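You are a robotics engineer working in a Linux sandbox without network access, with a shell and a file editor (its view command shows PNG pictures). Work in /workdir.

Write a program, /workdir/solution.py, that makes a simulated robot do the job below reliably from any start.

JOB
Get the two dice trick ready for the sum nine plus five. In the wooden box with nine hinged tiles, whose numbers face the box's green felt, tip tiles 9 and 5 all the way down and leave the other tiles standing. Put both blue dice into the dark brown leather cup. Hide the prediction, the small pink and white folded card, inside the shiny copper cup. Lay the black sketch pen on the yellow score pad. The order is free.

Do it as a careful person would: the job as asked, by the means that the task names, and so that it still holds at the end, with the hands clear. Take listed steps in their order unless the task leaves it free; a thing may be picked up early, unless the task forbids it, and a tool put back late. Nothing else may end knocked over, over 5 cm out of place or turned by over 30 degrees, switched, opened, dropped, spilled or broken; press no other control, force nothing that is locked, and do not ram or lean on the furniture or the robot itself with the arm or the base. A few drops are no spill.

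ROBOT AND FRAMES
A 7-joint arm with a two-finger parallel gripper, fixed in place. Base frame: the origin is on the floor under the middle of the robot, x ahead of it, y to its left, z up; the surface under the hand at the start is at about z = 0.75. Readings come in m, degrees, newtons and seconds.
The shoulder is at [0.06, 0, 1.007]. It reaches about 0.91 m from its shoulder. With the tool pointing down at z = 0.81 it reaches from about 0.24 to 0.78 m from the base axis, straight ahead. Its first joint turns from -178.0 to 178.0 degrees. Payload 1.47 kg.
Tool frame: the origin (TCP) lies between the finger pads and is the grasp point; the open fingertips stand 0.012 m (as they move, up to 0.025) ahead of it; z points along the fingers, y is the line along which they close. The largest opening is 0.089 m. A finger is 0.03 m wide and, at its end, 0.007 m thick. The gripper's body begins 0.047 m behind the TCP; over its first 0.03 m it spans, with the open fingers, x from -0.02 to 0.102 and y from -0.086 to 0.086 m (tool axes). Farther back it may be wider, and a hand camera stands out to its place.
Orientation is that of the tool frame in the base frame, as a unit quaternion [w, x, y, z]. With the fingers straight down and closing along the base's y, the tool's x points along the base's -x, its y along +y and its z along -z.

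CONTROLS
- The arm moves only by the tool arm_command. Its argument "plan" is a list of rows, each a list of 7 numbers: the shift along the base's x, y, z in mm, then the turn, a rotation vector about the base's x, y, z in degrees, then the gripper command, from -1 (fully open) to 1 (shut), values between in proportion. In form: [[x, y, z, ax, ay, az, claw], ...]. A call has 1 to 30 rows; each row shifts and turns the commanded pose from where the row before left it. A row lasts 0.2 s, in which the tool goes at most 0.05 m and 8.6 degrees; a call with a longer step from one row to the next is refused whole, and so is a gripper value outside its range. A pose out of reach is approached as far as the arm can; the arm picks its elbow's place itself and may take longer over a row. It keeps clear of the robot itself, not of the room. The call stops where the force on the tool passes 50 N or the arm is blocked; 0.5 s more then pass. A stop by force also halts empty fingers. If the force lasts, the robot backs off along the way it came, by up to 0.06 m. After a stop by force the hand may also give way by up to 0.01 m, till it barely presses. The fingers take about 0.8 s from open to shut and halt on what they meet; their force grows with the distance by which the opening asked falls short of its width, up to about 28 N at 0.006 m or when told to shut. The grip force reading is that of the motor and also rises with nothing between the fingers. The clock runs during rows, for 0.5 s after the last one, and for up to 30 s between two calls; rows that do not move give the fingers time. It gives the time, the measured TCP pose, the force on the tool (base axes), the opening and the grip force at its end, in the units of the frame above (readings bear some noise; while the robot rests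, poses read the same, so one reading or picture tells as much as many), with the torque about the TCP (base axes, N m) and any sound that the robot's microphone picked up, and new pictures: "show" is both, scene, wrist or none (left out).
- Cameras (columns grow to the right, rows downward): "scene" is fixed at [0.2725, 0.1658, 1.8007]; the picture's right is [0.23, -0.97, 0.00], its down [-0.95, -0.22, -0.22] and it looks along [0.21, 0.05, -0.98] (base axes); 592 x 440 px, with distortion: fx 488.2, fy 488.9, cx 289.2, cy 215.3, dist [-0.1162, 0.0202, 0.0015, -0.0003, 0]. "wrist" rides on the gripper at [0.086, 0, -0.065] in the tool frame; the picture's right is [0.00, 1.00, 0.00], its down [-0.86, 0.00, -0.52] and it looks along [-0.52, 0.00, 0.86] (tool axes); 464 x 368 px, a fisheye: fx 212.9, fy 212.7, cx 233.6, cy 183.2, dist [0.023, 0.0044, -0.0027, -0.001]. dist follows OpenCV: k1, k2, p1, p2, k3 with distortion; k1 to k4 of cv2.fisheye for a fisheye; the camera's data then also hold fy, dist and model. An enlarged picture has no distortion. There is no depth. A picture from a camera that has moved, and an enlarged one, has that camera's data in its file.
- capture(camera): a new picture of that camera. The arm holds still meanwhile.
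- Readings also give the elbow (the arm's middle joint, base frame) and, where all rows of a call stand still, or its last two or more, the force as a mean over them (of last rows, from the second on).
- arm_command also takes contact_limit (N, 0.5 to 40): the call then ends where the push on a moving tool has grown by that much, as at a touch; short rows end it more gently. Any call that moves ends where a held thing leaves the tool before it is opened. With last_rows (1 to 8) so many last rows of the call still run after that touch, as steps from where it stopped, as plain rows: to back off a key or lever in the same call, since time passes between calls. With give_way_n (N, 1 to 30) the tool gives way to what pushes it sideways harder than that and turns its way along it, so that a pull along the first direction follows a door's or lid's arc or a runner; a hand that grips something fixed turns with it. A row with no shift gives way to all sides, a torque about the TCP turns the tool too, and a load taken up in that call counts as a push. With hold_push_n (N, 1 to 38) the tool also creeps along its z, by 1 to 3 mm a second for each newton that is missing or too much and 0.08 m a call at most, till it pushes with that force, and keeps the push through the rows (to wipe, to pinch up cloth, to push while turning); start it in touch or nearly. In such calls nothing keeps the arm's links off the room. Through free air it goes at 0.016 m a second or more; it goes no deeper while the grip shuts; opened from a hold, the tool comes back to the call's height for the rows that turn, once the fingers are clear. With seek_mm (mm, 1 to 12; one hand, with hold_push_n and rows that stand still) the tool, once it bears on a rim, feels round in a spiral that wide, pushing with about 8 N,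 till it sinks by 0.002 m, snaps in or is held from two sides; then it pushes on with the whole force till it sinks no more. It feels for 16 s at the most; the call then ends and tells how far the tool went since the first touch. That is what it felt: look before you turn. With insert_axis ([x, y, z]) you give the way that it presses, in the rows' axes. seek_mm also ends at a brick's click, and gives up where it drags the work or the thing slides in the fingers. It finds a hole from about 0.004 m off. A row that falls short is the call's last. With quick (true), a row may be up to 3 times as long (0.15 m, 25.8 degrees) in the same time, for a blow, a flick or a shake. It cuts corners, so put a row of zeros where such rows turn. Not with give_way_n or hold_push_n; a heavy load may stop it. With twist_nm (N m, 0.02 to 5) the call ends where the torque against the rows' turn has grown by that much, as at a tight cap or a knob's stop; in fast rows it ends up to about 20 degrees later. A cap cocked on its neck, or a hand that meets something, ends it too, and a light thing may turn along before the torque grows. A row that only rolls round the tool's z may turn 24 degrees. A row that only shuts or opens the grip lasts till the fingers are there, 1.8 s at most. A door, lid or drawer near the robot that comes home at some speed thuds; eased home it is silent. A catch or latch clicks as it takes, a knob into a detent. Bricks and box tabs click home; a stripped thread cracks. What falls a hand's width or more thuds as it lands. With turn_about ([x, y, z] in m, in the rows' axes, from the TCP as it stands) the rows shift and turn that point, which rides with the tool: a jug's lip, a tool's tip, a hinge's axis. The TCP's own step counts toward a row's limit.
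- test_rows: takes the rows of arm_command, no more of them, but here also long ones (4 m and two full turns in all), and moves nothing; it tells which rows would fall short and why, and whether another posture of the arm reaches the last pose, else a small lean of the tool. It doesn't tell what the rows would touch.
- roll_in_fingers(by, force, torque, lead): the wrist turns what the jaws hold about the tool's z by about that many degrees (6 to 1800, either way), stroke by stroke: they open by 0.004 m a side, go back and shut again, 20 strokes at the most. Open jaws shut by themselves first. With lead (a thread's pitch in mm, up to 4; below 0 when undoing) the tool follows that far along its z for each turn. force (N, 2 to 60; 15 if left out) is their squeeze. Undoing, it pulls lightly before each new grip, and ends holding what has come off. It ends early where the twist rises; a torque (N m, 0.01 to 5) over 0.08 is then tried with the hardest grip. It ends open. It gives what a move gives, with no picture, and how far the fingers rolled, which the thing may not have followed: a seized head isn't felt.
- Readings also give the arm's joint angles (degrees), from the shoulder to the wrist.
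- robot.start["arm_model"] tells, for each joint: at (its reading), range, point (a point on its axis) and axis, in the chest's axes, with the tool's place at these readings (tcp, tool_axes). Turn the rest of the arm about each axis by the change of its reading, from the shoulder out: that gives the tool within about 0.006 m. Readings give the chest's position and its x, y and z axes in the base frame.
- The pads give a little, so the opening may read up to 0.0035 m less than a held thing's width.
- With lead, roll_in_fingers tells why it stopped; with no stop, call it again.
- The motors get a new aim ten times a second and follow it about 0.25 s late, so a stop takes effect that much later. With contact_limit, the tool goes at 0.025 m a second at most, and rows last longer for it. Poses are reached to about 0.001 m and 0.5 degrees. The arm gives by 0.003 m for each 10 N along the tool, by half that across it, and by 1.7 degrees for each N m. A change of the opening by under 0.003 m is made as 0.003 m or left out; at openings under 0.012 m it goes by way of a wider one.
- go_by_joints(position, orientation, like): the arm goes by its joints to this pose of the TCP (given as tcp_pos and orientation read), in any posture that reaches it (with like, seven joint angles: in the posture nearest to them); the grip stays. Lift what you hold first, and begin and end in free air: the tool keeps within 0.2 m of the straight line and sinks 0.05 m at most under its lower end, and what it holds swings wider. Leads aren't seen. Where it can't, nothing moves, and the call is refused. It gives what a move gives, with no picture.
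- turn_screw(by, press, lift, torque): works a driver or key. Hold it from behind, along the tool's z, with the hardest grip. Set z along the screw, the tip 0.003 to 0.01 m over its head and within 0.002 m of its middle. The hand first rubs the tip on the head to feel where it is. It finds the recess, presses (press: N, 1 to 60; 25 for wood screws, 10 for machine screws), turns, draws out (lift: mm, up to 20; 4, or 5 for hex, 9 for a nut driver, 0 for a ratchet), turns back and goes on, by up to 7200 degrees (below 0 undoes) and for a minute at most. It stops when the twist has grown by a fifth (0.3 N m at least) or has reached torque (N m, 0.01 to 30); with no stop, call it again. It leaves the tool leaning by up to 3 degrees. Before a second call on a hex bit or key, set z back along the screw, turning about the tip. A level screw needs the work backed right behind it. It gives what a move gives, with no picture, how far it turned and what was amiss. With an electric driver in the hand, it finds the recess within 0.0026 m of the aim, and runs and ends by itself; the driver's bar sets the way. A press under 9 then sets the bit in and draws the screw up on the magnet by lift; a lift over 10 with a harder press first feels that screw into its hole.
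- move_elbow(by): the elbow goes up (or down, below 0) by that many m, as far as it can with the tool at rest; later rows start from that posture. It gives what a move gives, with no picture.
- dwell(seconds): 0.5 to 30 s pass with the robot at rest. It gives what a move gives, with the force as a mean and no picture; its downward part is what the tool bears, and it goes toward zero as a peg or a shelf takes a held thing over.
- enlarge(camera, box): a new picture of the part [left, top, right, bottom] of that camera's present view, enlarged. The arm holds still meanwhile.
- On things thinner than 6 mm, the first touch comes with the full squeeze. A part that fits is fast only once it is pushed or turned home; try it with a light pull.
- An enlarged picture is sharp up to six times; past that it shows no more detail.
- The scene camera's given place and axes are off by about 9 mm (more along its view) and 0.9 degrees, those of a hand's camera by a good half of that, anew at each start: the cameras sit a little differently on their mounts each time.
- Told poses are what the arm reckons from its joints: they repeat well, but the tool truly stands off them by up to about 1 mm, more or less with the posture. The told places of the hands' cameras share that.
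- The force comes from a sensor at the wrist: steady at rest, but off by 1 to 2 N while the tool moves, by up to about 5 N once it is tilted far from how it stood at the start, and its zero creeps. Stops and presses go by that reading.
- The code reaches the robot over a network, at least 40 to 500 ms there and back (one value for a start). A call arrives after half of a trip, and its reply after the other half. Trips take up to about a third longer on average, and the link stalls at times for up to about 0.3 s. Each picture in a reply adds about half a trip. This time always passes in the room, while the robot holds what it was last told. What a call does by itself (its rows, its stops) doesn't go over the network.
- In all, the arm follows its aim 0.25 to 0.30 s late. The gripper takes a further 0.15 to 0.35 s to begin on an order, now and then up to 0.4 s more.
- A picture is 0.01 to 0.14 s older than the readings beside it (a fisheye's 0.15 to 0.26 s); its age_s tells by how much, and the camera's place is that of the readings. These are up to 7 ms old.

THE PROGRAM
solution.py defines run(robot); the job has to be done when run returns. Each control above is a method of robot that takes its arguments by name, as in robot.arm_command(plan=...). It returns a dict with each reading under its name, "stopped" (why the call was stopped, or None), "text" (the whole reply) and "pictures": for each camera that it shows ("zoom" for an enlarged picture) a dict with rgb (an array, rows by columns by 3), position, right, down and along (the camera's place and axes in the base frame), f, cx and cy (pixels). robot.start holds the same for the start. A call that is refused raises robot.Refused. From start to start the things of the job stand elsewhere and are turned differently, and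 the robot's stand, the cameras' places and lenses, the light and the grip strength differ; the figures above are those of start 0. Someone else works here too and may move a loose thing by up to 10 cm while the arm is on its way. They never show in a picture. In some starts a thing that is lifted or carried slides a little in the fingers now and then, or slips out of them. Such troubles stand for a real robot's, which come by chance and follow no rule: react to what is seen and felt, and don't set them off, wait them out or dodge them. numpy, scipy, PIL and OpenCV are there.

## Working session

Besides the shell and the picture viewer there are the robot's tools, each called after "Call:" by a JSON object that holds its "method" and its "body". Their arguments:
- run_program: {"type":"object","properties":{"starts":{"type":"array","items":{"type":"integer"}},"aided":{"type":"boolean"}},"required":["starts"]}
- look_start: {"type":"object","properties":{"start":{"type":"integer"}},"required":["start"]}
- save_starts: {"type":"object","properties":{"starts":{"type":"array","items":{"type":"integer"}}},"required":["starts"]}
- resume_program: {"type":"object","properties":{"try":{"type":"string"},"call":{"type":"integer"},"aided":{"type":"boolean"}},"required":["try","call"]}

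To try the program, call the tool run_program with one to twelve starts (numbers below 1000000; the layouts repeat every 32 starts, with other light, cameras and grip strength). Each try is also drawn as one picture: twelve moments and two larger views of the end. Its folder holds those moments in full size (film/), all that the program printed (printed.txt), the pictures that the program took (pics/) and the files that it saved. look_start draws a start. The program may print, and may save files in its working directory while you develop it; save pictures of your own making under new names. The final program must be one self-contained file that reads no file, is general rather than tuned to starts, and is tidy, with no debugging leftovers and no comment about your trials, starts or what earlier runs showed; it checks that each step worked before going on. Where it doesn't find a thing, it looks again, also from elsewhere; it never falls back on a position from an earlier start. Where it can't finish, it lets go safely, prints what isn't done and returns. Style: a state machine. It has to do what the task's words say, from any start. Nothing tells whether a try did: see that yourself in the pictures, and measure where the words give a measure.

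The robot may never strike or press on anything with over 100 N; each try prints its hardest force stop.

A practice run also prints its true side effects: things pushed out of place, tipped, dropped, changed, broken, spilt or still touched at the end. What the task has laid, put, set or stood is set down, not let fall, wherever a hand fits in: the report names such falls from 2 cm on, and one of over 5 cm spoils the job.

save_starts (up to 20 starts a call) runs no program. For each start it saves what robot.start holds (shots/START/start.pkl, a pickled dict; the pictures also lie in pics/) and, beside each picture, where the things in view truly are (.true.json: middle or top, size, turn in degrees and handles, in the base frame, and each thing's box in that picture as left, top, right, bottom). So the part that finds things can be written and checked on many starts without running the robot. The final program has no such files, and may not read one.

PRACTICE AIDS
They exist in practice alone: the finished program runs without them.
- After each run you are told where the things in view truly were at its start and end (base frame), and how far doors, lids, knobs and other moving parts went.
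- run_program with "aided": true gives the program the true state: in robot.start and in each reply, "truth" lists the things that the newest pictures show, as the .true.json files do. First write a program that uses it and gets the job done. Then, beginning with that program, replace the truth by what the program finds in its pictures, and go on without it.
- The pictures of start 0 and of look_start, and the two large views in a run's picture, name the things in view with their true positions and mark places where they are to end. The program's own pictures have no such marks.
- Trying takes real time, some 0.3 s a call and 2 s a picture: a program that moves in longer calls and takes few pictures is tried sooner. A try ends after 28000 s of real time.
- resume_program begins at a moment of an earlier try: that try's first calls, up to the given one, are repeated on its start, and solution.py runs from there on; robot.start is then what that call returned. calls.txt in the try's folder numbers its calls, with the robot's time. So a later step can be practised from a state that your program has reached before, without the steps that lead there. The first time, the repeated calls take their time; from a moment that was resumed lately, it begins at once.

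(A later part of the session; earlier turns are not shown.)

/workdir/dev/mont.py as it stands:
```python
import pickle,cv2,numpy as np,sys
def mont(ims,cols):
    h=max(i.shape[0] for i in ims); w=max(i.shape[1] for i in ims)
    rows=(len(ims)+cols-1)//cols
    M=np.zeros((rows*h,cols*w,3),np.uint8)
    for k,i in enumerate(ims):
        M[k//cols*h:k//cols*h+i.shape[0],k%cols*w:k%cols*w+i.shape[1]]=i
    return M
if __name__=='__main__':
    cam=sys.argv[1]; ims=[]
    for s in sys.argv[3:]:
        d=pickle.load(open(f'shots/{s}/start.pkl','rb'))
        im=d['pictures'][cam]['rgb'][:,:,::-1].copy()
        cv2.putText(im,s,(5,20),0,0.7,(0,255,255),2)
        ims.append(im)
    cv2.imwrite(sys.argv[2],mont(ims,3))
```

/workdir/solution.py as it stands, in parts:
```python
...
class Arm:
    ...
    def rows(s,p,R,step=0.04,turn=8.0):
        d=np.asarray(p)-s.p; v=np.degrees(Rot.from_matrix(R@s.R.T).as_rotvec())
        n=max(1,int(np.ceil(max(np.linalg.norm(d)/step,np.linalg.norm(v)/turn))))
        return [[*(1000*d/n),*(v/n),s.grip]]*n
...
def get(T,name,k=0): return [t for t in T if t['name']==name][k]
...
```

View /workdir/tmp/a.png

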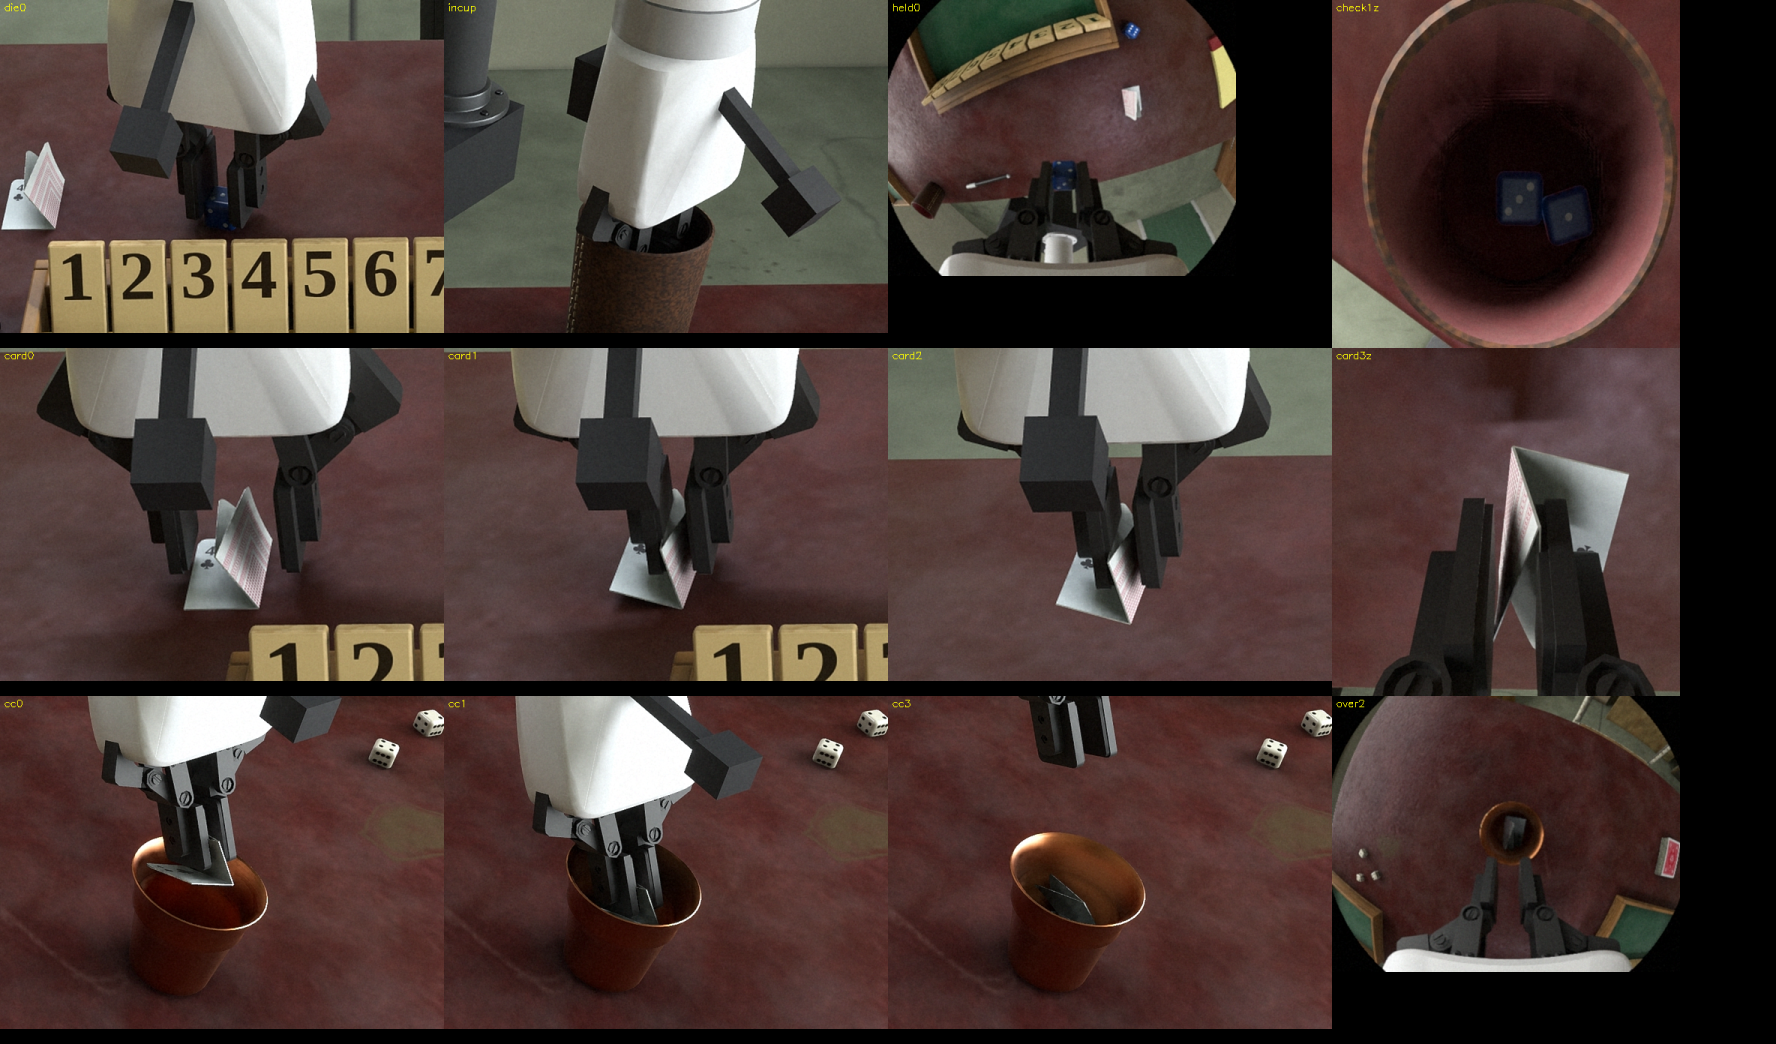

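```bash
cd /workdir; mkdir -p src; cat > src/a_base.py <<'E'
"""Set up the two dice trick for nine plus five.

A state machine surveys the table with the wrist camera, calibrates that camera on the
table's grain, and then works through the dice, the card, the pen and the tiles. Each
thing is measured again just before it is touched, and each result is checked by sight.
Lengths are in metres and angles in degrees, in the robot's base frame.
"""
import itertools
from dataclasses import dataclass, field

import cv2
import numpy as np
from scipy.optimize import least_squares, minimize
from scipy.spatial.transform import Rotation

TABLE = 0.75
UP = np.array([0.0, 0.0, 1.0])

# The robot.
SHOULDER = np.array([0.06, 0.0, 1.007])
WRIST_BEHIND, WRIST_ASIDE = 0.247, 0.076
ARM_SPAN = (0.215, 0.638)
FULL_OPENING = 0.089
CAMERA_IN_TOOL = np.array([0.086, 0.0, -0.065])
TRAVEL_HEIGHT = TABLE + 0.15

# The things.
DIE_EDGE = 0.018
PEN_LENGTH, PEN_RADIUS, PEN_CAP = 0.138, 0.0043, 0.034
PAD_SIZE, PAD_HEIGHT, PAD_BINDING = (0.148, 0.105), 0.008, 0.02
CARD_LENGTH, CARD_WIDTH = 0.044, 0.029
CUP_RADIUS = 0.038
CUP_HEIGHT = {"leather": 0.088, "copper": 0.081}
BOX_SIZE, BOX_HEIGHT, BOX_WALL, BOX_FELT = (0.21, 0.29), 0.036, 0.01, 0.007
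TILE_PITCH, TILE_LENGTH, TILE_HINGE = 0.0295, 0.048, (-0.060, 0.019)
TILE_UP, TILE_DOWN = -20.0, 98.0
WANTED_TILES = (9, 5)


# ---------------------------------------------------------------- geometry

def wrap(angle, period=360.0):
    return (angle + period / 2) % period - period / 2


def heading(angle):
    return np.array([np.cos(np.radians(angle)), np.sin(np.radians(angle)), 0.0])


def angle_of(vector):
    return float(np.degrees(np.arctan2(vector[1], vector[0])))


def bearing(point):
    return angle_of(np.asarray(point)[:2] - SHOULDER[:2])


def turn(axis, angle):
    return Rotation.from_rotvec(np.radians(angle) * np.asarray(axis, float)).as_matrix()


def at_height(point, z):
    return np.array([point[0], point[1], z])


def apart(a, b):
    return float(np.hypot(a[0] - b[0], a[1] - b[1]))


def corners(xs, ys, zs):
    return np.array(list(itertools.product(xs, ys, zs)), float)


def tool_axes(yaw, lean=0.0, toward=None):
    """Fingers down with the camera on the side `yaw`, then swung out toward a heading."""
    upright = np.column_stack([heading(yaw), heading(yaw - 90), -UP])
    return turn(heading((yaw if toward is None else toward) - 90), lean) @ upright


def wrist_roll(position, axes):
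    """About the angle that the last joint needs for this pose."""
    return wrap(bearing(position) - angle_of(axes[:, 1]) - 90)


def reachable(position, axes):
    along = axes[:, 2]
    flange = position - WRIST_BEHIND * along - SHOULDER
    aside = flange - (flange @ along) * along
    span = np.linalg.norm(flange - WRIST_ASIDE * aside / np.linalg.norm(aside))
    return ARM_SPAN[0] < span < ARM_SPAN[1] and abs(wrist_roll(position, axes)) < 140


def fingertip(opening):
    """How far the fingertips stand ahead of the TCP; the fingers swing on a linkage."""
    return np.sqrt(0.055 ** 2 - (opening / 2 - 0.009) ** 2) - 0.030


def hand_blocks(opening):
    """One half of the hand as blocks ((x0, x1), (y0, y1), (z0, z1)) in the tool frame."""
    tip, pad, finger = fingertip(opening), opening / 2, (-0.015, 0.015)
    return [(finger, (pad, pad + 0.007), (tip - 0.014, tip)),
            (finger, (pad, pad + 0.013), (tip - 0.042, tip - 0.014)),
            (finger, (pad, pad + 0.021), (tip - 0.050, tip - 0.042)),
            (finger, (pad, pad + 0.034), (tip - 0.065, tip - 0.050)),
            (finger, (0.0, 0.06 + 0.3 * opening), (-0.09, -0.040)),
            ((-0.025, 0.025), (0.0, 0.06), (-0.077, -0.047)),
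            ((-0.04, 0.04), (0.0, 0.06), (-0.13, -0.077)),
            ((0.07, 0.103), (0.0, 0.017), (-0.09, -0.047)),
            ((0.04, 0.09), (0.0, 0.008), (-0.13, -0.09))]


def hand_points(opening):
    """Points on the hand's surface, in the tool frame."""
    points = []
    for block in hand_blocks(opening):
        step = 0.005 if block[2][1] > -0.04 else 0.011
        grid = corners(*(np.linspace(a, b, int(np.ceil((b - a) / step)) + 1) for a, b in block))
        low, high = np.transpose(block)
        points.append(grid[(np.isclose(grid, low) | np.isclose(grid, high)).any(axis=1)])
    half = np.vstack(points)
    return np.vstack([half, half * [1, -1, 1]])


@dataclass
class Pose:
    """Where a thing stands: the middle of its foot, and its heading."""
    foot: np.ndarray
    yaw: float = 0.0
    lie: int = 0

    def place(self, local):
        return np.asarray(local, float) @ turn(UP, self.yaw).T + self.foot

    def local(self, points):
        return (np.asarray(points, float) - self.foot) @ turn(UP, self.yaw)


@dataclass
class Solid:
    """An upright block with rounded corners that the hand has to keep clear of."""
    pose: Pose
    half: tuple
    height: float
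    radius: float = 0.0

    def clearance(self, points):
        local = self.pose.local(points)
        over = np.abs(local[:, :2]) - self.half
        beside = np.hypot(*np.maximum(over, 0).T) + np.minimum(over.max(axis=1), 0) - self.radius
        return float(np.maximum(beside, local[:, 2] - self.height).min())

E
cat > src/c_arm.py <<'E'

# ---------------------------------------------------------------- the arm

class Setback(Exception):
    """A step did not work out; the state machine looks again and retries."""


class Arm:
    """Moves, grips and takes pictures."""

    def __init__(self, robot):
        self.robot = robot
        self.mount = np.zeros(6)
        self.claw = -1.0
        self.note(robot.start)

    def note(self, reply):
        w, x, y, z = reply["orientation"]
        self.position = np.array(reply["tcp_pos"], float)
        self.axes = Rotation.from_quat([x, y, z, w]).as_matrix()
        self.opening = reply["opening"]
        return reply

    def unfold(self, position, axes):
        """Go through free air to a pose, in the elbow-up posture."""
        x, y, z, w = Rotation.from_matrix(axes).as_quat()
        like = [bearing(position), 0.0, 0.0, 90.0, 0.0, 80.0, wrist_roll(position, axes)]
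        self.note(self.robot.go_by_joints(position=[float(v) for v in position],
                                          orientation=[float(v) for v in (w, x, y, z)], like=like))

    def rows_to(self, position, axes, step):
        """Rows along a straight line; the hand turns the way round that its last joint allows."""
        def yaw_and_lean(at, frame):
            yaw = bearing(at) - wrist_roll(at, frame)
            return yaw, Rotation.from_matrix(frame @ tool_axes(yaw).T).as_rotvec()

        yaw0, lean0 = yaw_and_lean(self.position, self.axes)
        yaw1, lean1 = yaw_and_lean(position, axes)
        swing = np.hypot(yaw1 - yaw0, np.degrees(np.linalg.norm(lean1 - lean0)))
        count = max(1, int(np.ceil(max(np.linalg.norm(position - self.position) / step, swing / 7.0))))
        shift = 1000 * (position - self.position) / count
        frames = [Rotation.from_rotvec(lean0 + s * (lean1 - lean0)).as_matrix() @ tool_axes(yaw0 + s * (yaw1 - yaw0))
                  for s in np.linspace(0, 1, count + 1)]
        return [[*shift, *Rotation.from_matrix(b @ a.T).as_rotvec(degrees=True), self.claw]
                for a, b in zip(frames, frames[1:])]

    def command(self, rows, **options):
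        """Run rows; gives the reason if the robot stopped early."""
        for first in range(0, len(rows), 30):
            plan = [[float(v) for v in row] for row in rows[first:first + 30]]
            stopped = self.note(self.robot.arm_command(plan=plan, **options))["stopped"]
            if stopped:
                return stopped
        return None

    def still(self, count=1):
        return [[0, 0, 0, 0, 0, 0, self.claw]] * count

    def move(self, position, axes=None, step=0.04):
        axes = self.axes if axes is None else axes
        stopped = self.command(self.rows_to(position, axes, step) + self.still())
        if stopped:
            raise Setback(stopped)
        if np.linalg.norm(self.position - position) > 0.008:
            raise Setback("the arm fell short of its aim")

    def feel(self, position, limit=3.0, step=0.02):
        """Move slowly; true if something was touched on the way."""
        return bool(self.command(self.rows_to(position, self.axes, step), contact_limit=limit))

    def rise(self, step=0.025):
        """Go straight up to the travel height, drawing in where the arm is stretched."""
        if self.position[2] < TRAVEL_HEIGHT - 0.005:
            top = at_height(self.position, TRAVEL_HEIGHT)
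            for _ in range(10):
                if not reachable(top, self.axes) and apart(top, SHOULDER) > 0.5:
                    top = top - 0.002 * heading(bearing(top))
            self.move(top, step=step)

    def travel(self, position, axes, step=0.04):
        """Go to a pose by way of the travel height."""
        self.rise()
        over = at_height(position, max(position[2], TRAVEL_HEIGHT))
        self.move(over, axes, step)
        if over[2] > position[2] + 0.002:
            self.move(position, axes, 0.02)

    def set_opening(self, opening):
        self.claw = float(np.clip(1 - 2 * opening / FULL_OPENING, -1, 1))
        self.command(self.still())

    def look(self):
        reply = self.note(self.robot.capture(camera="wrist"))
        return View(reply["pictures"]["wrist"], self.axes, self.mount, self.position, self.opening)

    def zoom(self, view, point, radius):
        """An enlarged picture of a ball round a point that `view` shows."""
        column, row = view.project(point)
        half = max(32.0, view.focal[0] * radius / np.linalg.norm(point - view.position))
        height, width = view.rgb.shape[:2]
        half = min(half, 0.4 * height)
        column, row = np.clip(column, half, width - half), np.clip(row, half, height - half)
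        box = [int(column - half), int(row - half), int(column + half), int(row + half)]
        reply = self.note(self.robot.enlarge(camera="wrist", box=box))
        return View(reply["pictures"]["zoom"], self.axes, self.mount, self.position, self.opening)

E
cat > src/b_view.py <<'E'

# ---------------------------------------------------------------- pictures

class View:
    """A picture with the geometry of its camera. `mount` corrects a hand camera's told pose."""

    def __init__(self, picture, tool=np.eye(3), mount=np.zeros(6), tcp=None, opening=None):
        self.picture, self.tool, self.tcp, self.opening = picture, tool, tcp, opening
        self.rgb = np.ascontiguousarray(picture["rgb"])
        self.focal = np.array([picture["f"], picture.get("fy", picture["f"])], float)
        self.centre = np.array([picture["cx"], picture["cy"]], float)
        self.fisheye = picture.get("model") == "fisheye"
        self.dist = np.array(picture.get("dist", np.zeros(5)), float)
        self.remount(mount)

    def remount(self, mount):
        told = np.column_stack([self.picture[name] for name in ("right", "down", "along")])
        self.axes = Rotation.from_rotvec(self.tool @ mount[3:]).as_matrix() @ told
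        self.position = np.asarray(self.picture["position"]) + self.tool @ mount[:3]

    def project(self, points):
        x, y, z = np.moveaxis((np.asarray(points) - self.position) @ self.axes, -1, 0)
        if self.fisheye:
            off = np.hypot(x, y) + 1e-12
            theta = np.minimum(np.arctan2(off, z), 1.4)
            scale = theta * np.polyval([*self.dist[::-1], 1], theta ** 2) / off
            u, v = x * scale, y * scale
        else:
            k1, k2, p1, p2, k3 = self.dist
            x, y = x / np.maximum(z, 1e-3), y / np.maximum(z, 1e-3)
            r2 = np.minimum(x * x + y * y, 1.5)
            scale = 1 + r2 * (k1 + r2 * (k2 + r2 * k3))
            u = x * scale + 2 * p1 * x * y + p2 * (r2 + 2 * x * x)
            v = y * scale + 2 * p2 * x * y + p1 * (r2 + 2 * y * y)
        return np.stack([u, v], axis=-1) * self.focal + self.centre

    def on_plane(self, pixels, z):
        """Where the rays through these pixels meet the level plane at height z."""
        flat = ((np.asarray(pixels, float) - self.centre) / self.focal).reshape(-1, 1, 2)
        if self.fisheye:
            flat = cv2.fisheye.undistortPoints(flat, np.eye(3), self.dist)
        else:
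            flat = cv2.undistortPoints(flat, np.eye(3), self.dist)
        rays = np.column_stack([flat.reshape(-1, 2), np.ones(len(flat))]) @ self.axes.T
        points = self.position + rays * ((z - self.position[2]) / np.minimum(rays[:, 2:], -1e-3))
        return points.reshape(np.shape(pixels)[:-1] + (3,))

E
cat > dev/log.py <<'E'

# ---- development logging (not part of the final program)
import pickle as _pk
LOG=[]; TRUTH={}; TAG=['']
def _keep(reply):
    t=reply.get('truth')
    if t is not None:
        dice=[x for x in t if x['name']=='blue die']
        for x in t:
            if x['name']!='blue die': TRUTH[x['name']]=x
        TRUTH['seen']=t
_note=Arm.note
def _n(self,reply):
    _keep(reply); self.reply=reply
    if reply.get('stopped'): print('  [stop]',reply['t'],reply['stopped'][:90],reply['tcp_pos'],reply['force'])
    if 'sound' in reply.get('text','') or 'hear' in reply.get('text',''): print('  [sound]',reply['t'],[l for l in reply['text'].split('\n') if 'sound' in l or 'hear' in l])
    return _note(self,reply)
Arm.note=_n
_vi=View.__init__
def _v(self,picture,tool=np.eye(3),mount=np.zeros(6),tcp=None,opening=None):
    _vi(self,picture,tool,mount,tcp,opening)
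    import sys
    f=sys._getframe(2); names=[]
    while f is not None and len(names)<3: names.append(f.f_code.co_name); f=f.f_back
    LOG.append(dict(tag=TAG[0],by=names,picture=picture,tool=tool,mount=np.array(mount),tcp=tcp,opening=opening,truth=TRUTH.get('seen')))
View.__init__=_v
_run=run
def run(robot):
    try: _run(robot)
    finally: _pk.dump(LOG,open('log.pkl','wb'))
E
cat > dev/collect.py <<'E'

def look_pose(point, distance=0.17, yaw=None, slant=20.0):
    out = bearing(point)
    for back in np.arange(slant, -50, -5.0):
        for lean in range(0, 60, 5):
            axes = tool_axes(out if yaw is None else yaw, lean, out)
            camera = point + distance*(UP + np.tan(np.radians(back))*heading(out if yaw is None or back<0 else yaw))
            pos = camera - axes @ CAMERA_IN_TOOL
            if reachable(pos, axes) and lean <= 31-back+10: return pos, axes
    raise Setback('no look')
def run(robot):
    rng=np.random.default_rng(int(robot.start['tcp_pos'][0]*1e4))
    a=Arm(robot); View(robot.start['pictures']['scene']); dice=[]
    def tr(n): return TRUTH[n]
    TAG[0]='survey'
    bs=[80,50,20,-10]
    if bearing(a.position)<35: bs=bs[::-1]
    for i,b in enumerate(bs):
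        R=tool_axes(b,28); p=at_height(SHOULDER,1.17)+0.56*heading(b)-R@CAMERA_IN_TOOL
        if i==0: a.unfold(p,R); a.command(a.still(2))
        else: a.move(p,R)
        a.look()
        for t in TRUTH['seen']:
            if t['name']=='blue die' and all(apart(t['centre'],d['centre'])>0.01 for d in dice): dice.append(t)
    TAG[0]='calib'
    for y in (-90,0,90):
        p=at_height(SHOULDER,0.93)+0.48*heading(35)
        a.move(p,tool_axes(35+y)); a.look()
    def visit(tag,P,dist,rad,yaw=None,slant=20,zoom=True):
        TAG[0]=tag
        P=np.array(P)+np.append(rng.normal(0,0.004,2),0)
        p,R=look_pose(P,dist,yaw,slant); a.travel(p,R); v=a.look()
        if zoom: a.zoom(v,P,rad)
    for d in dice: visit('die',d['centre'],0.21,0.04)
    c=tr('folded card'); visit('card',c['centre'],0.22,0.05); visit('card',c['centre'],0.22,0.05,yaw=bearing(c['centre'])+70,slant=30)
    visit('pad',tr('score pad')['centre'],0.26,0.12)
    t=tr('number five tile'); visit('box',np.array(t['pivot'])+0.05*heading(45),0.28,0.18,slant=5)
    visit('copper',at_height(tr('conjuring cup')['centre'],0.831),0.17,0.06,slant=0)
    visit('leather',at_height(tr('dice cup')['centre'],0.838),0.17,0.06,slant=0)
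    visit('pen',tr('black sketch pen')['centre'],0.21,0.09)
E
cat src/a_base.py src/b_view.py src/c_arm.py dev/collect.py dev/log.py > solution.py
```

```text
(no output)
```

Call:
{"method": "run_program", "body": {"starts": [40,47,34,37], "aided": true}}

```text
start 40: the program crashed; ended at 4 s after 3 calls; force stops 0; side effects: none; picture: runs/006_start40/film.png
truly, at the start (base frame, m): number nine tile middle [0.527, 0.34, 0.789], turned to -0.0 degrees (shut 0.0, open 118.0); number five tile middle [0.61, 0.257, 0.789], turned to -0.0 degrees (shut 0.0, open 118.0); blue die middle [0.509, 0.028, 0.759], turned -64.0 degrees; dice cup middle [0.391, 0.366, 0.794], turned 63.0 degrees; blue die middle [0.547, -0.058, 0.759], turned -178.0 degrees; folded card middle [0.69, -0.142, 0.75], turned -127.0 degrees; conjuring cup middle [0.496, 0.714, 0.79], turned -147.0 degrees; black sketch pen middle [0.34, 0.219, 0.755], turned -40.0 degrees; score pad middle [0.868, -0.153, 0.754], turned -110.0 degrees; pen cap middle [0.296, 0.256, 0.755], turned -40.0 degrees
truly, at the end (base frame, m): number nine tile middle [0.527, 0.34, 0.789], turned to -0.0 degrees (shut 0.0, open 118.0); number five tile middle [0.61, 0.257, 0.789], turned to -0.0 degrees (shut 0.0, open 118.0); blue die middle [0.509, 0.028, 0.759], turned -64.0 degrees; dice cup middle [0.391, 0.366, 0.794], turned 63.0 degrees; blue die middle [0.547, -0.058, 0.759], turned -178.0 degrees; folded card middle [0.69, -0.142, 0.75], turned -127.0 degrees; conjuring cup middle [0.496, 0.714, 0.79], turned -147.0 degrees; black sketch pen middle [0.34, 0.219, 0.755], turned -40.0 degrees; score pad middle [0.868, -0.153, 0.754], turned -110.0 degrees; white die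 middle [0.169, 0.728, 0.758], turned 5.0 degrees; dice tray middle [-0.029, 0.658, 0.769], turned -43.0 degrees; white die middle [0.106, 0.743, 0.758], turned -33.0 degrees; white die middle [0.152, 0.788, 0.758], turned -65.0 degrees; pen cap middle [0.296, 0.256, 0.755], turned -40.0 degrees; dice drawer middle [0.161, 0.586, 0.643], slid to 0.0 (shut 0.0, open 0.3)
truly, parts that move: number nine tile turns from 0 (shut) to 118 (open) degrees: -0 at the start, -0 to -0 on the way, -0 at the end; number five tile turns from 0 (shut) to 118 (open) degrees: -0 at the start, -0 to -0 on the way, -0 at the end; dice drawer slides from 0 (shut) to 300 (open) mm: 0 at the start, 0 to 0 on the way, 0 at the end
Traceback (most recent call last):
  File "solution.py", line 373, in run
    try: _run(robot)
         ~~~~^^^^^^^
  File "solution.py", line 326, in run
    a.look()
    ~~~~~~^^
  File "solution.py", line 291, in look
    reply = self.note(self.robot.capture(camera="wrist"))
  File "solution.py", line 361, in _n
    return _note(self,reply)
  File "solution.py", line 216, in note
    w, x, y, z = reply["orientation"]
                 ~~~~~^^^^^^^^^^^^^^^
KeyError: 'orientation'

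start 47: the program crashed; ended at 4 s after 3 calls; force stops 0; side effects: none; picture: runs/006_start47/film.png
truly, at the start (base frame, m): number nine tile middle [0.527, 0.34, 0.789], turned to -0.0 degrees (shut 0.0, open 118.0); number five tile middle [0.61, 0.257, 0.789], turned to -0.0 degrees (shut 0.0, open 118.0); blue die middle [0.537, 0.091, 0.759], turned 20.0 degrees; dice cup middle [0.33, 0.501, 0.794], turned -128.0 degrees; blue die middle [0.694, 0.062, 0.759], turned 51.0 degrees; folded card middle [0.632, -0.158, 0.75], turned 159.0 degrees; conjuring cup middle [0.554, 0.694, 0.79], turned 112.0 degrees; black sketch pen middle [0.34, 0.218, 0.755], turned -40.0 degrees; score pad middle [0.845, -0.187, 0.754], turned -177.0 degrees; pen cap middle [0.296, 0.256, 0.755], turned -40.0 degrees; number eight tile middle [0.548, 0.319, 0.789], turned to -0.0 degrees (shut 0.0, open 118.0); number seven tile middle [0.568, 0.298, 0.789], turned to -0.0 degrees (shut 0.0, open 118.0); number six tile middle [0.589, 0.277, 0.789], turned to -0.0 degrees (shut 0.0, open 118.0); number four tile middle [0.631, 0.236, 0.789], turned to -0.0 degrees (shut 0.0, open 118.0)
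truly, at the end (base frame, m): number nine tile middle [0.527, 0.34, 0.789], turned to -0.0 degrees (shut 0.0, open 118.0); number five tile middle [0.61, 0.257, 0.789], turned to -0.0 degrees (shut 0.0, open 118.0); blue die middle [0.537, 0.091, 0.759], turned 20.0 degrees; dice cup middle [0.33, 0.501, 0.794], turned -128.0 degrees; blue die middle [0.694, 0.062, 0.759], turned 51.0 degrees; folded card middle [0.632, -0.158, 0.75], turned 159.0 degrees; conjuring cup middle [0.554, 0.694, 0.79], turned 112.0 degrees; black sketch pen middle [0.34, 0.218, 0.755], turned -40.0 degrees; score pad middle [0.845, -0.187, 0.754], turned -177.0 degrees; white die middle [0.17, 0.728, 0.758], turned 5.0 degrees; dice tray middle [-0.028, 0.658, 0.769], turned -43.0 degrees; white die middle [0.106, 0.742, 0.758], turned -33.0 degrees; white die middle [0.152, 0.788, 0.758], turned -65.0 degrees; pen cap middle [0.296, 0.256, 0.755], turned -40.0 degrees; dice drawer middle [0.162, 0.586, 0.643], slid to 0.0 (shut 0.0, open 0.3)
truly, parts that move: number nine tile turns from 0 (shut) to 118 (open) degrees: -0 at the start, -0 to -0 on the way, -0 at the end; number five tile turns from 0 (shut) to 118 (open) degrees: -0 at the start, -0 to -0 on the way, -0 at the end; number eight tile turns from 0 (shut) to 118 (open) degrees: -0 at the start, -0 to -0 on the way, -0 at the end; number seven tile turns from 0 (shut) to 118 (open) degrees: -0 at the start, -0 to -0 on the way, -0 at the end; number six tile turns from 0 (shut) to 118 (open) degrees: -0 at the start, -0 to -0 on the way, -0 at the end; number four tile turns from 0 (shut) to 118 (open) degrees: -0 at the start, -0 to -0 on the way, -0 at the end; dice drawer slides from 0 (shut) to 300 (open) mm: 0 at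 the start, 0 to 0 on the way, 0 at the end
Traceback (most recent call last):
  File "solution.py", line 373, in run
    try: _run(robot)
         ~~~~^^^^^^^
  File "solution.py", line 326, in run
    a.look()
    ~~~~~~^^
  File "solution.py", line 291, in look
    reply = self.note(self.robot.capture(camera="wrist"))
  File "solution.py", line 361, in _n
    return _note(self,reply)
  File "solution.py", line 216, in note
    w, x, y, z = reply["orientation"]
                 ~~~~~^^^^^^^^^^^^^^^
KeyError: 'orientation'

start 34: the program crashed; ended at 5 s after 3 calls; force stops 0; side effects: none; picture: runs/006_start34/film.png
truly, at the start (base frame, m): number nine tile middle [0.42, 0.517, 0.789], turned to -0.0 degrees (shut 0.0, open 118.0); number five tile middle [0.504, 0.434, 0.789], turned to -0.0 degrees (shut 0.0, open 118.0); blue die middle [0.217, 0.552, 0.759], turned 149.0 degrees; dice cup middle [0.133, 0.499, 0.794], turned 7.0 degrees; blue die middle [0.409, 0.166, 0.759], turned -92.0 degrees; folded card middle [0.3, 0.274, 0.75], turned -95.0 degrees; conjuring cup middle [0.444, 0.782, 0.79], turned 86.0 degrees; black sketch pen middle [0.234, 0.395, 0.755], turned -40.0 degrees; score pad middle [0.567, 0.119, 0.754], turned 167.0 degrees; folded card leaf middle [0.293, 0.275, 0.764], turned to 0.3 degrees (shut -50.0, open 120.0); number one tile middle [0.587, 0.35, 0.789], turned to -0.0 degrees (shut 0.0, open 118.0); number two tile middle [0.566, 0.371, 0.789], turned to -0.0 degrees (shut 0.0, open 118.0); number three tile middle [0.546, 0.392, 0.789], turned to -0.0 degrees (shut 0.0, open 118.0); number four tile middle [0.525, 0.413, 0.789], turned to -0.0 degrees (shut 0.0, open 118.0)
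truly, at the end (base frame, m): number nine tile middle [0.42, 0.517, 0.789], turned to -0.0 degrees (shut 0.0, open 118.0); number five tile middle [0.504, 0.434, 0.789], turned to -0.0 degrees (shut 0.0, open 118.0); blue die middle [0.217, 0.552, 0.759], turned 149.0 degrees; dice cup middle [0.133, 0.499, 0.794], turned 7.0 degrees; blue die middle [0.409, 0.166, 0.759], turned -92.0 degrees; folded card middle [0.3, 0.274, 0.75], turned -95.0 degrees; conjuring cup middle [0.444, 0.782, 0.79], turned 86.0 degrees; black sketch pen middle [0.234, 0.395, 0.755], turned -40.0 degrees; score pad middle [0.567, 0.119, 0.754], turned 167.0 degrees
truly, parts that move: number nine tile turns from 0 (shut) to 118 (open) degrees: -0 at the start, -0 to -0 on the way, -0 at the end; number five tile turns from 0 (shut) to 118 (open) degrees: -0 at the start, -0 to -0 on the way, -0 at the end; folded card leaf turns from -50 (shut) to 120 (open) degrees: 0.3 at the start, 0.3 to 0.3 on the way, 0.3 at the end; number one tile turns from 0 (shut) to 118 (open) degrees: -0 at the start, -0 to -0 on the way, -0 at the end; number two tile turns from 0 (shut) to 118 (open) degrees: -0 at the start, -0 to -0 on the way, -0 at the end; number three tile turns from 0 (shut) to 118 (open) degrees: -0 at the start, -0 to -0 on the way, -0 at the end; number four tile turns from 0 (shut) to 118 (open) degrees: -0 at the start, -0 to -0 on the way, -0 at the end
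Traceback (most recent call last):
  File "solution.py", line 373, in run
    try: _run(robot)
         ~~~~^^^^^^^
  File "solution.py", line 326, in run
    a.look()
    ~~~~~~^^
  File "solution.py", line 291, in look
    reply = self.note(self.robot.capture(camera="wrist"))
  File "solution.py", line 361, in _n
    return _note(self,reply)
  File "solution.py", line 216, in note
    w, x, y, z = reply["orientation"]
                 ~~~~~^^^^^^^^^^^^^^^
KeyError: 'orientation'

start 37: the program crashed; ended at 5 s after 3 calls; force stops 0; side effects: none; picture: runs/006_start37/film.png
truly, at the start (base frame, m): number nine tile middle [0.42, 0.446, 0.789], turned to -0.0 degrees (shut 0.0, open 118.0); number five tile middle [0.504, 0.363, 0.789], turned to -0.0 degrees (shut 0.0, open 118.0); blue die middle [0.307, 0.509, 0.759], turned 51.0 degrees; dice cup middle [0.34, 0.387, 0.794], turned -27.0 degrees; blue die middle [0.55, 0.173, 0.759], turned 96.0 degrees; folded card middle [0.455, 0.049, 0.75], turned -48.0 degrees; conjuring cup middle [0.18, 0.762, 0.79], turned 146.0 degrees; black sketch pen middle [0.234, 0.325, 0.755], turned -40.0 degrees; score pad middle [0.764, -0.076, 0.754], turned -91.0 degrees; pen cap middle [0.19, 0.362, 0.755], turned -40.0 degrees; number eight tile middle [0.441, 0.425, 0.789], turned to -0.0 degrees (shut 0.0, open 118.0); number seven tile middle [0.462, 0.405, 0.789], turned to -0.0 degrees (shut 0.0, open 118.0); number six tile middle [0.483, 0.384, 0.789], turned to -0.0 degrees (shut 0.0, open 118.0); number four tile middle [0.525, 0.342, 0.789], turned to -0.0 degrees (shut 0.0, open 118.0)
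truly, at the end (base frame, m): number nine tile middle [0.42, 0.446, 0.789], turned to -0.0 degrees (shut 0.0, open 118.0); number five tile middle [0.504, 0.363, 0.789], turned to -0.0 degrees (shut 0.0, open 118.0); blue die middle [0.307, 0.509, 0.759], turned 51.0 degrees; dice cup middle [0.34, 0.387, 0.794], turned -27.0 degrees; blue die middle [0.55, 0.173, 0.759], turned 96.0 degrees; folded card middle [0.455, 0.049, 0.75], turned -48.0 degrees; conjuring cup middle [0.18, 0.762, 0.79], turned 146.0 degrees; black sketch pen middle [0.234, 0.325, 0.755], turned -40.0 degrees; score pad middle [0.764, -0.076, 0.754], turned -91.0 degrees; pen cap middle [0.19, 0.362, 0.755], turned -40.0 degrees; number eight tile middle [0.441, 0.425, 0.789], turned to -0.0 degrees (shut 0.0, open 118.0); number seven tile middle [0.462, 0.405, 0.789], turned to -0.0 degrees (shut 0.0, open 118.0)
truly, parts that move: number nine tile turns from 0 (shut) to 118 (open) degrees: -0 at the start, -0 to -0 on the way, -0 at the end; number five tile turns from 0 (shut) to 118 (open) degrees: -0 at the start, -0 to -0 on the way, -0 at the end; number eight tile turns from 0 (shut) to 118 (open) degrees: -0 at the start, -0 to -0 on the way, -0 at the end; number seven tile turns from 0 (shut) to 118 (open) degrees: -0 at the start, -0 to -0 on the way, -0 at the end; number six tile turns from 0 (shut) to 118 (open) degrees: -0 at the start, -0 to -0 on the way, -0 at the end; number four tile turns from 0 (shut) to 118 (open) degrees: -0 at the start, -0 to -0 on the way, -0 at the end
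Traceback (most recent call last):
  File "solution.py", line 373, in run
    try: _run(robot)
         ~~~~^^^^^^^
  File "solution.py", line 326, in run
    a.look()
    ~~~~~~^^
  File "solution.py", line 291, in look
    reply = self.note(self.robot.capture(camera="wrist"))
  File "solution.py", line 361, in _n
    return _note(self,reply)
  File "solution.py", line 216, in note
    w, x, y, z = reply["orientation"]
                 ~~~~~^^^^^^^^^^^^^^^
KeyError: 'orientation'
```

```bash
cd /workdir; python3 - <<'E'
s=open('src/c_arm.py').read()
s=s.replace('reply = self.note(self.robot.capture(camera="wrist"))','reply = self.robot.capture(camera="wrist")').replace('reply = self.note(self.robot.enlarge(camera="wrist", box=box))','reply = self.robot.enlarge(camera="wrist", box=box)')
open('src/c_arm.py','w').write(s)
s=open('dev/log.py').read()
s=s.replace('''    try: _run(robot)
''','''    class P:
        def __getattr__(s,n):
            f=getattr(robot,n)
            if n in('capture','enlarge'):
                def g(**k):
                    r=f(**k); _keep(r); return r
                return g
            return f
    try: _run(P())
''')
open('dev/log.py','w').write(s)
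E
cat src/a_base.py src/b_view.py src/c_arm.py dev/collect.py dev/log.py > solution.py
```

```text
(no output)
```

Call:
{"method": "run_program", "body": {"starts": [47], "aided": true}}

```text
start 47: the program ran to its end; ended at 52 s after 42 calls; force stops 0; side effects: none; picture: runs/007_start47/film.png
truly, at the start (base frame, m): number nine tile middle [0.527, 0.34, 0.789], turned to -0.0 degrees (shut 0.0, open 118.0); number five tile middle [0.61, 0.257, 0.789], turned to -0.0 degrees (shut 0.0, open 118.0); blue die middle [0.537, 0.091, 0.759], turned 20.0 degrees; dice cup middle [0.33, 0.501, 0.794], turned -128.0 degrees; blue die middle [0.694, 0.062, 0.759], turned 51.0 degrees; folded card middle [0.632, -0.158, 0.75], turned 159.0 degrees; conjuring cup middle [0.554, 0.694, 0.79], turned 112.0 degrees; black sketch pen middle [0.34, 0.218, 0.755], turned -40.0 degrees; score pad middle [0.845, -0.187, 0.754], turned -177.0 degrees; pen cap middle [0.296, 0.256, 0.755], turned -40.0 degrees; number eight tile middle [0.548, 0.319, 0.789], turned to -0.0 degrees (shut 0.0, open 118.0); number seven tile middle [0.568, 0.298, 0.789], turned to -0.0 degrees (shut 0.0, open 118.0); number six tile middle [0.589, 0.277, 0.789], turned to -0.0 degrees (shut 0.0, open 118.0); number four tile middle [0.631, 0.236, 0.789], turned to -0.0 degrees (shut 0.0, open 118.0)
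truly, at the end (base frame, m): number nine tile middle [0.527, 0.34, 0.789], turned to -0.0 degrees (shut 0.0, open 118.0); number five tile middle [0.61, 0.257, 0.789], turned to -0.0 degrees (shut 0.0, open 118.0); blue die middle [0.537, 0.091, 0.759], turned 20.0 degrees; dice cup middle [0.33, 0.501, 0.794], turned -128.0 degrees; blue die middle [0.694, 0.062, 0.759], turned 51.0 degrees; folded card middle [0.632, -0.158, 0.75], turned 159.0 degrees; conjuring cup middle [0.554, 0.694, 0.79], turned 112.0 degrees; black sketch pen middle [0.34, 0.218, 0.755], turned -40.0 degrees; score pad middle [0.845, -0.187, 0.754], turned -177.0 degrees; pen cap middle [0.296, 0.256, 0.755], turned -40.0 degrees; number eight tile middle [0.548, 0.319, 0.789], turned to -0.0 degrees (shut 0.0, open 118.0); number seven tile middle [0.568, 0.298, 0.789], turned to -0.0 degrees (shut 0.0, open 118.0); number six tile middle [0.589, 0.277, 0.789], turned to -0.0 degrees (shut 0.0, open 118.0); number four tile middle [0.631, 0.236, 0.789], turned to -0.0 degrees (shut 0.0, open 118.0); number three tile middle [0.652, 0.215, 0.789], turned to -0.0 degrees (shut 0.0, open 118.0); number tile box middle [0.658, 0.304, 0.768], turned 135.0 degrees
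truly, parts that move: number nine tile turns from 0 (shut) to 118 (open) degrees: -0 at the start, -0 to -0 on the way, -0 at the end; number five tile turns from 0 (shut) to 118 (open) degrees: -0 at the start, -0 to -0 on the way, -0 at the end; number eight tile turns from 0 (shut) to 118 (open) degrees: -0 at the start, -0 to -0 on the way, -0 at the end; number seven tile turns from 0 (shut) to 118 (open) degrees: -0 at the start, -0 to -0 on the way, -0 at the end; number six tile turns from 0 (shut) to 118 (open) degrees: -0 at the start, -0 to -0 on the way, -0 at the end; number four tile turns from 0 (shut) to 118 (open) degrees: -0 at the start, -0 to -0 on the way, -0 at the end; dice drawer slides from 0 (shut) to 300 (open) mm: 0 at the start, 0 to 0 on the way, 0 at the end; number three tile turns from 0 (shut) to 118 (open) degrees: -0 at the start, -0 to -0 on the way, -0 at the end
```

```bash
cd /workdir; cat > dev/sheet.py <<'E'
import sys,pickle,cv2,numpy as np
sys.path.insert(0,'dev')
from mont import mont
def sheet(run,idx=None,cols=6,w=330,out='tmp/a.png'):
    L=pickle.load(open(run+'/log.pkl','rb')); ims=[]
    for i,e in enumerate(L):
        if idx is not None and i not in idx: continue
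        im=e['picture']['rgb'][:,:,::-1]; im=cv2.resize(im,None,fx=w/im.shape[1],fy=w/im.shape[1],interpolation=cv2.INTER_AREA)
        cv2.putText(im,f"{i} {e['tag']}",(3,12),0,0.45,(0,255,255),1); ims.append(im)
    cv2.imwrite(out,mont(ims,cols)); print(len(L))
if __name__=='__main__':
    a=sys.argv
    sheet(a[1],eval(a[2]) if len(a)>2 else None,int(a[3]) if len(a)>3 else 6,int(a[4]) if len(a)>4 else 330)
E
python3 dev/sheet.py runs/007_start47 "range(1,25)" 6 310
```

```text
26
```

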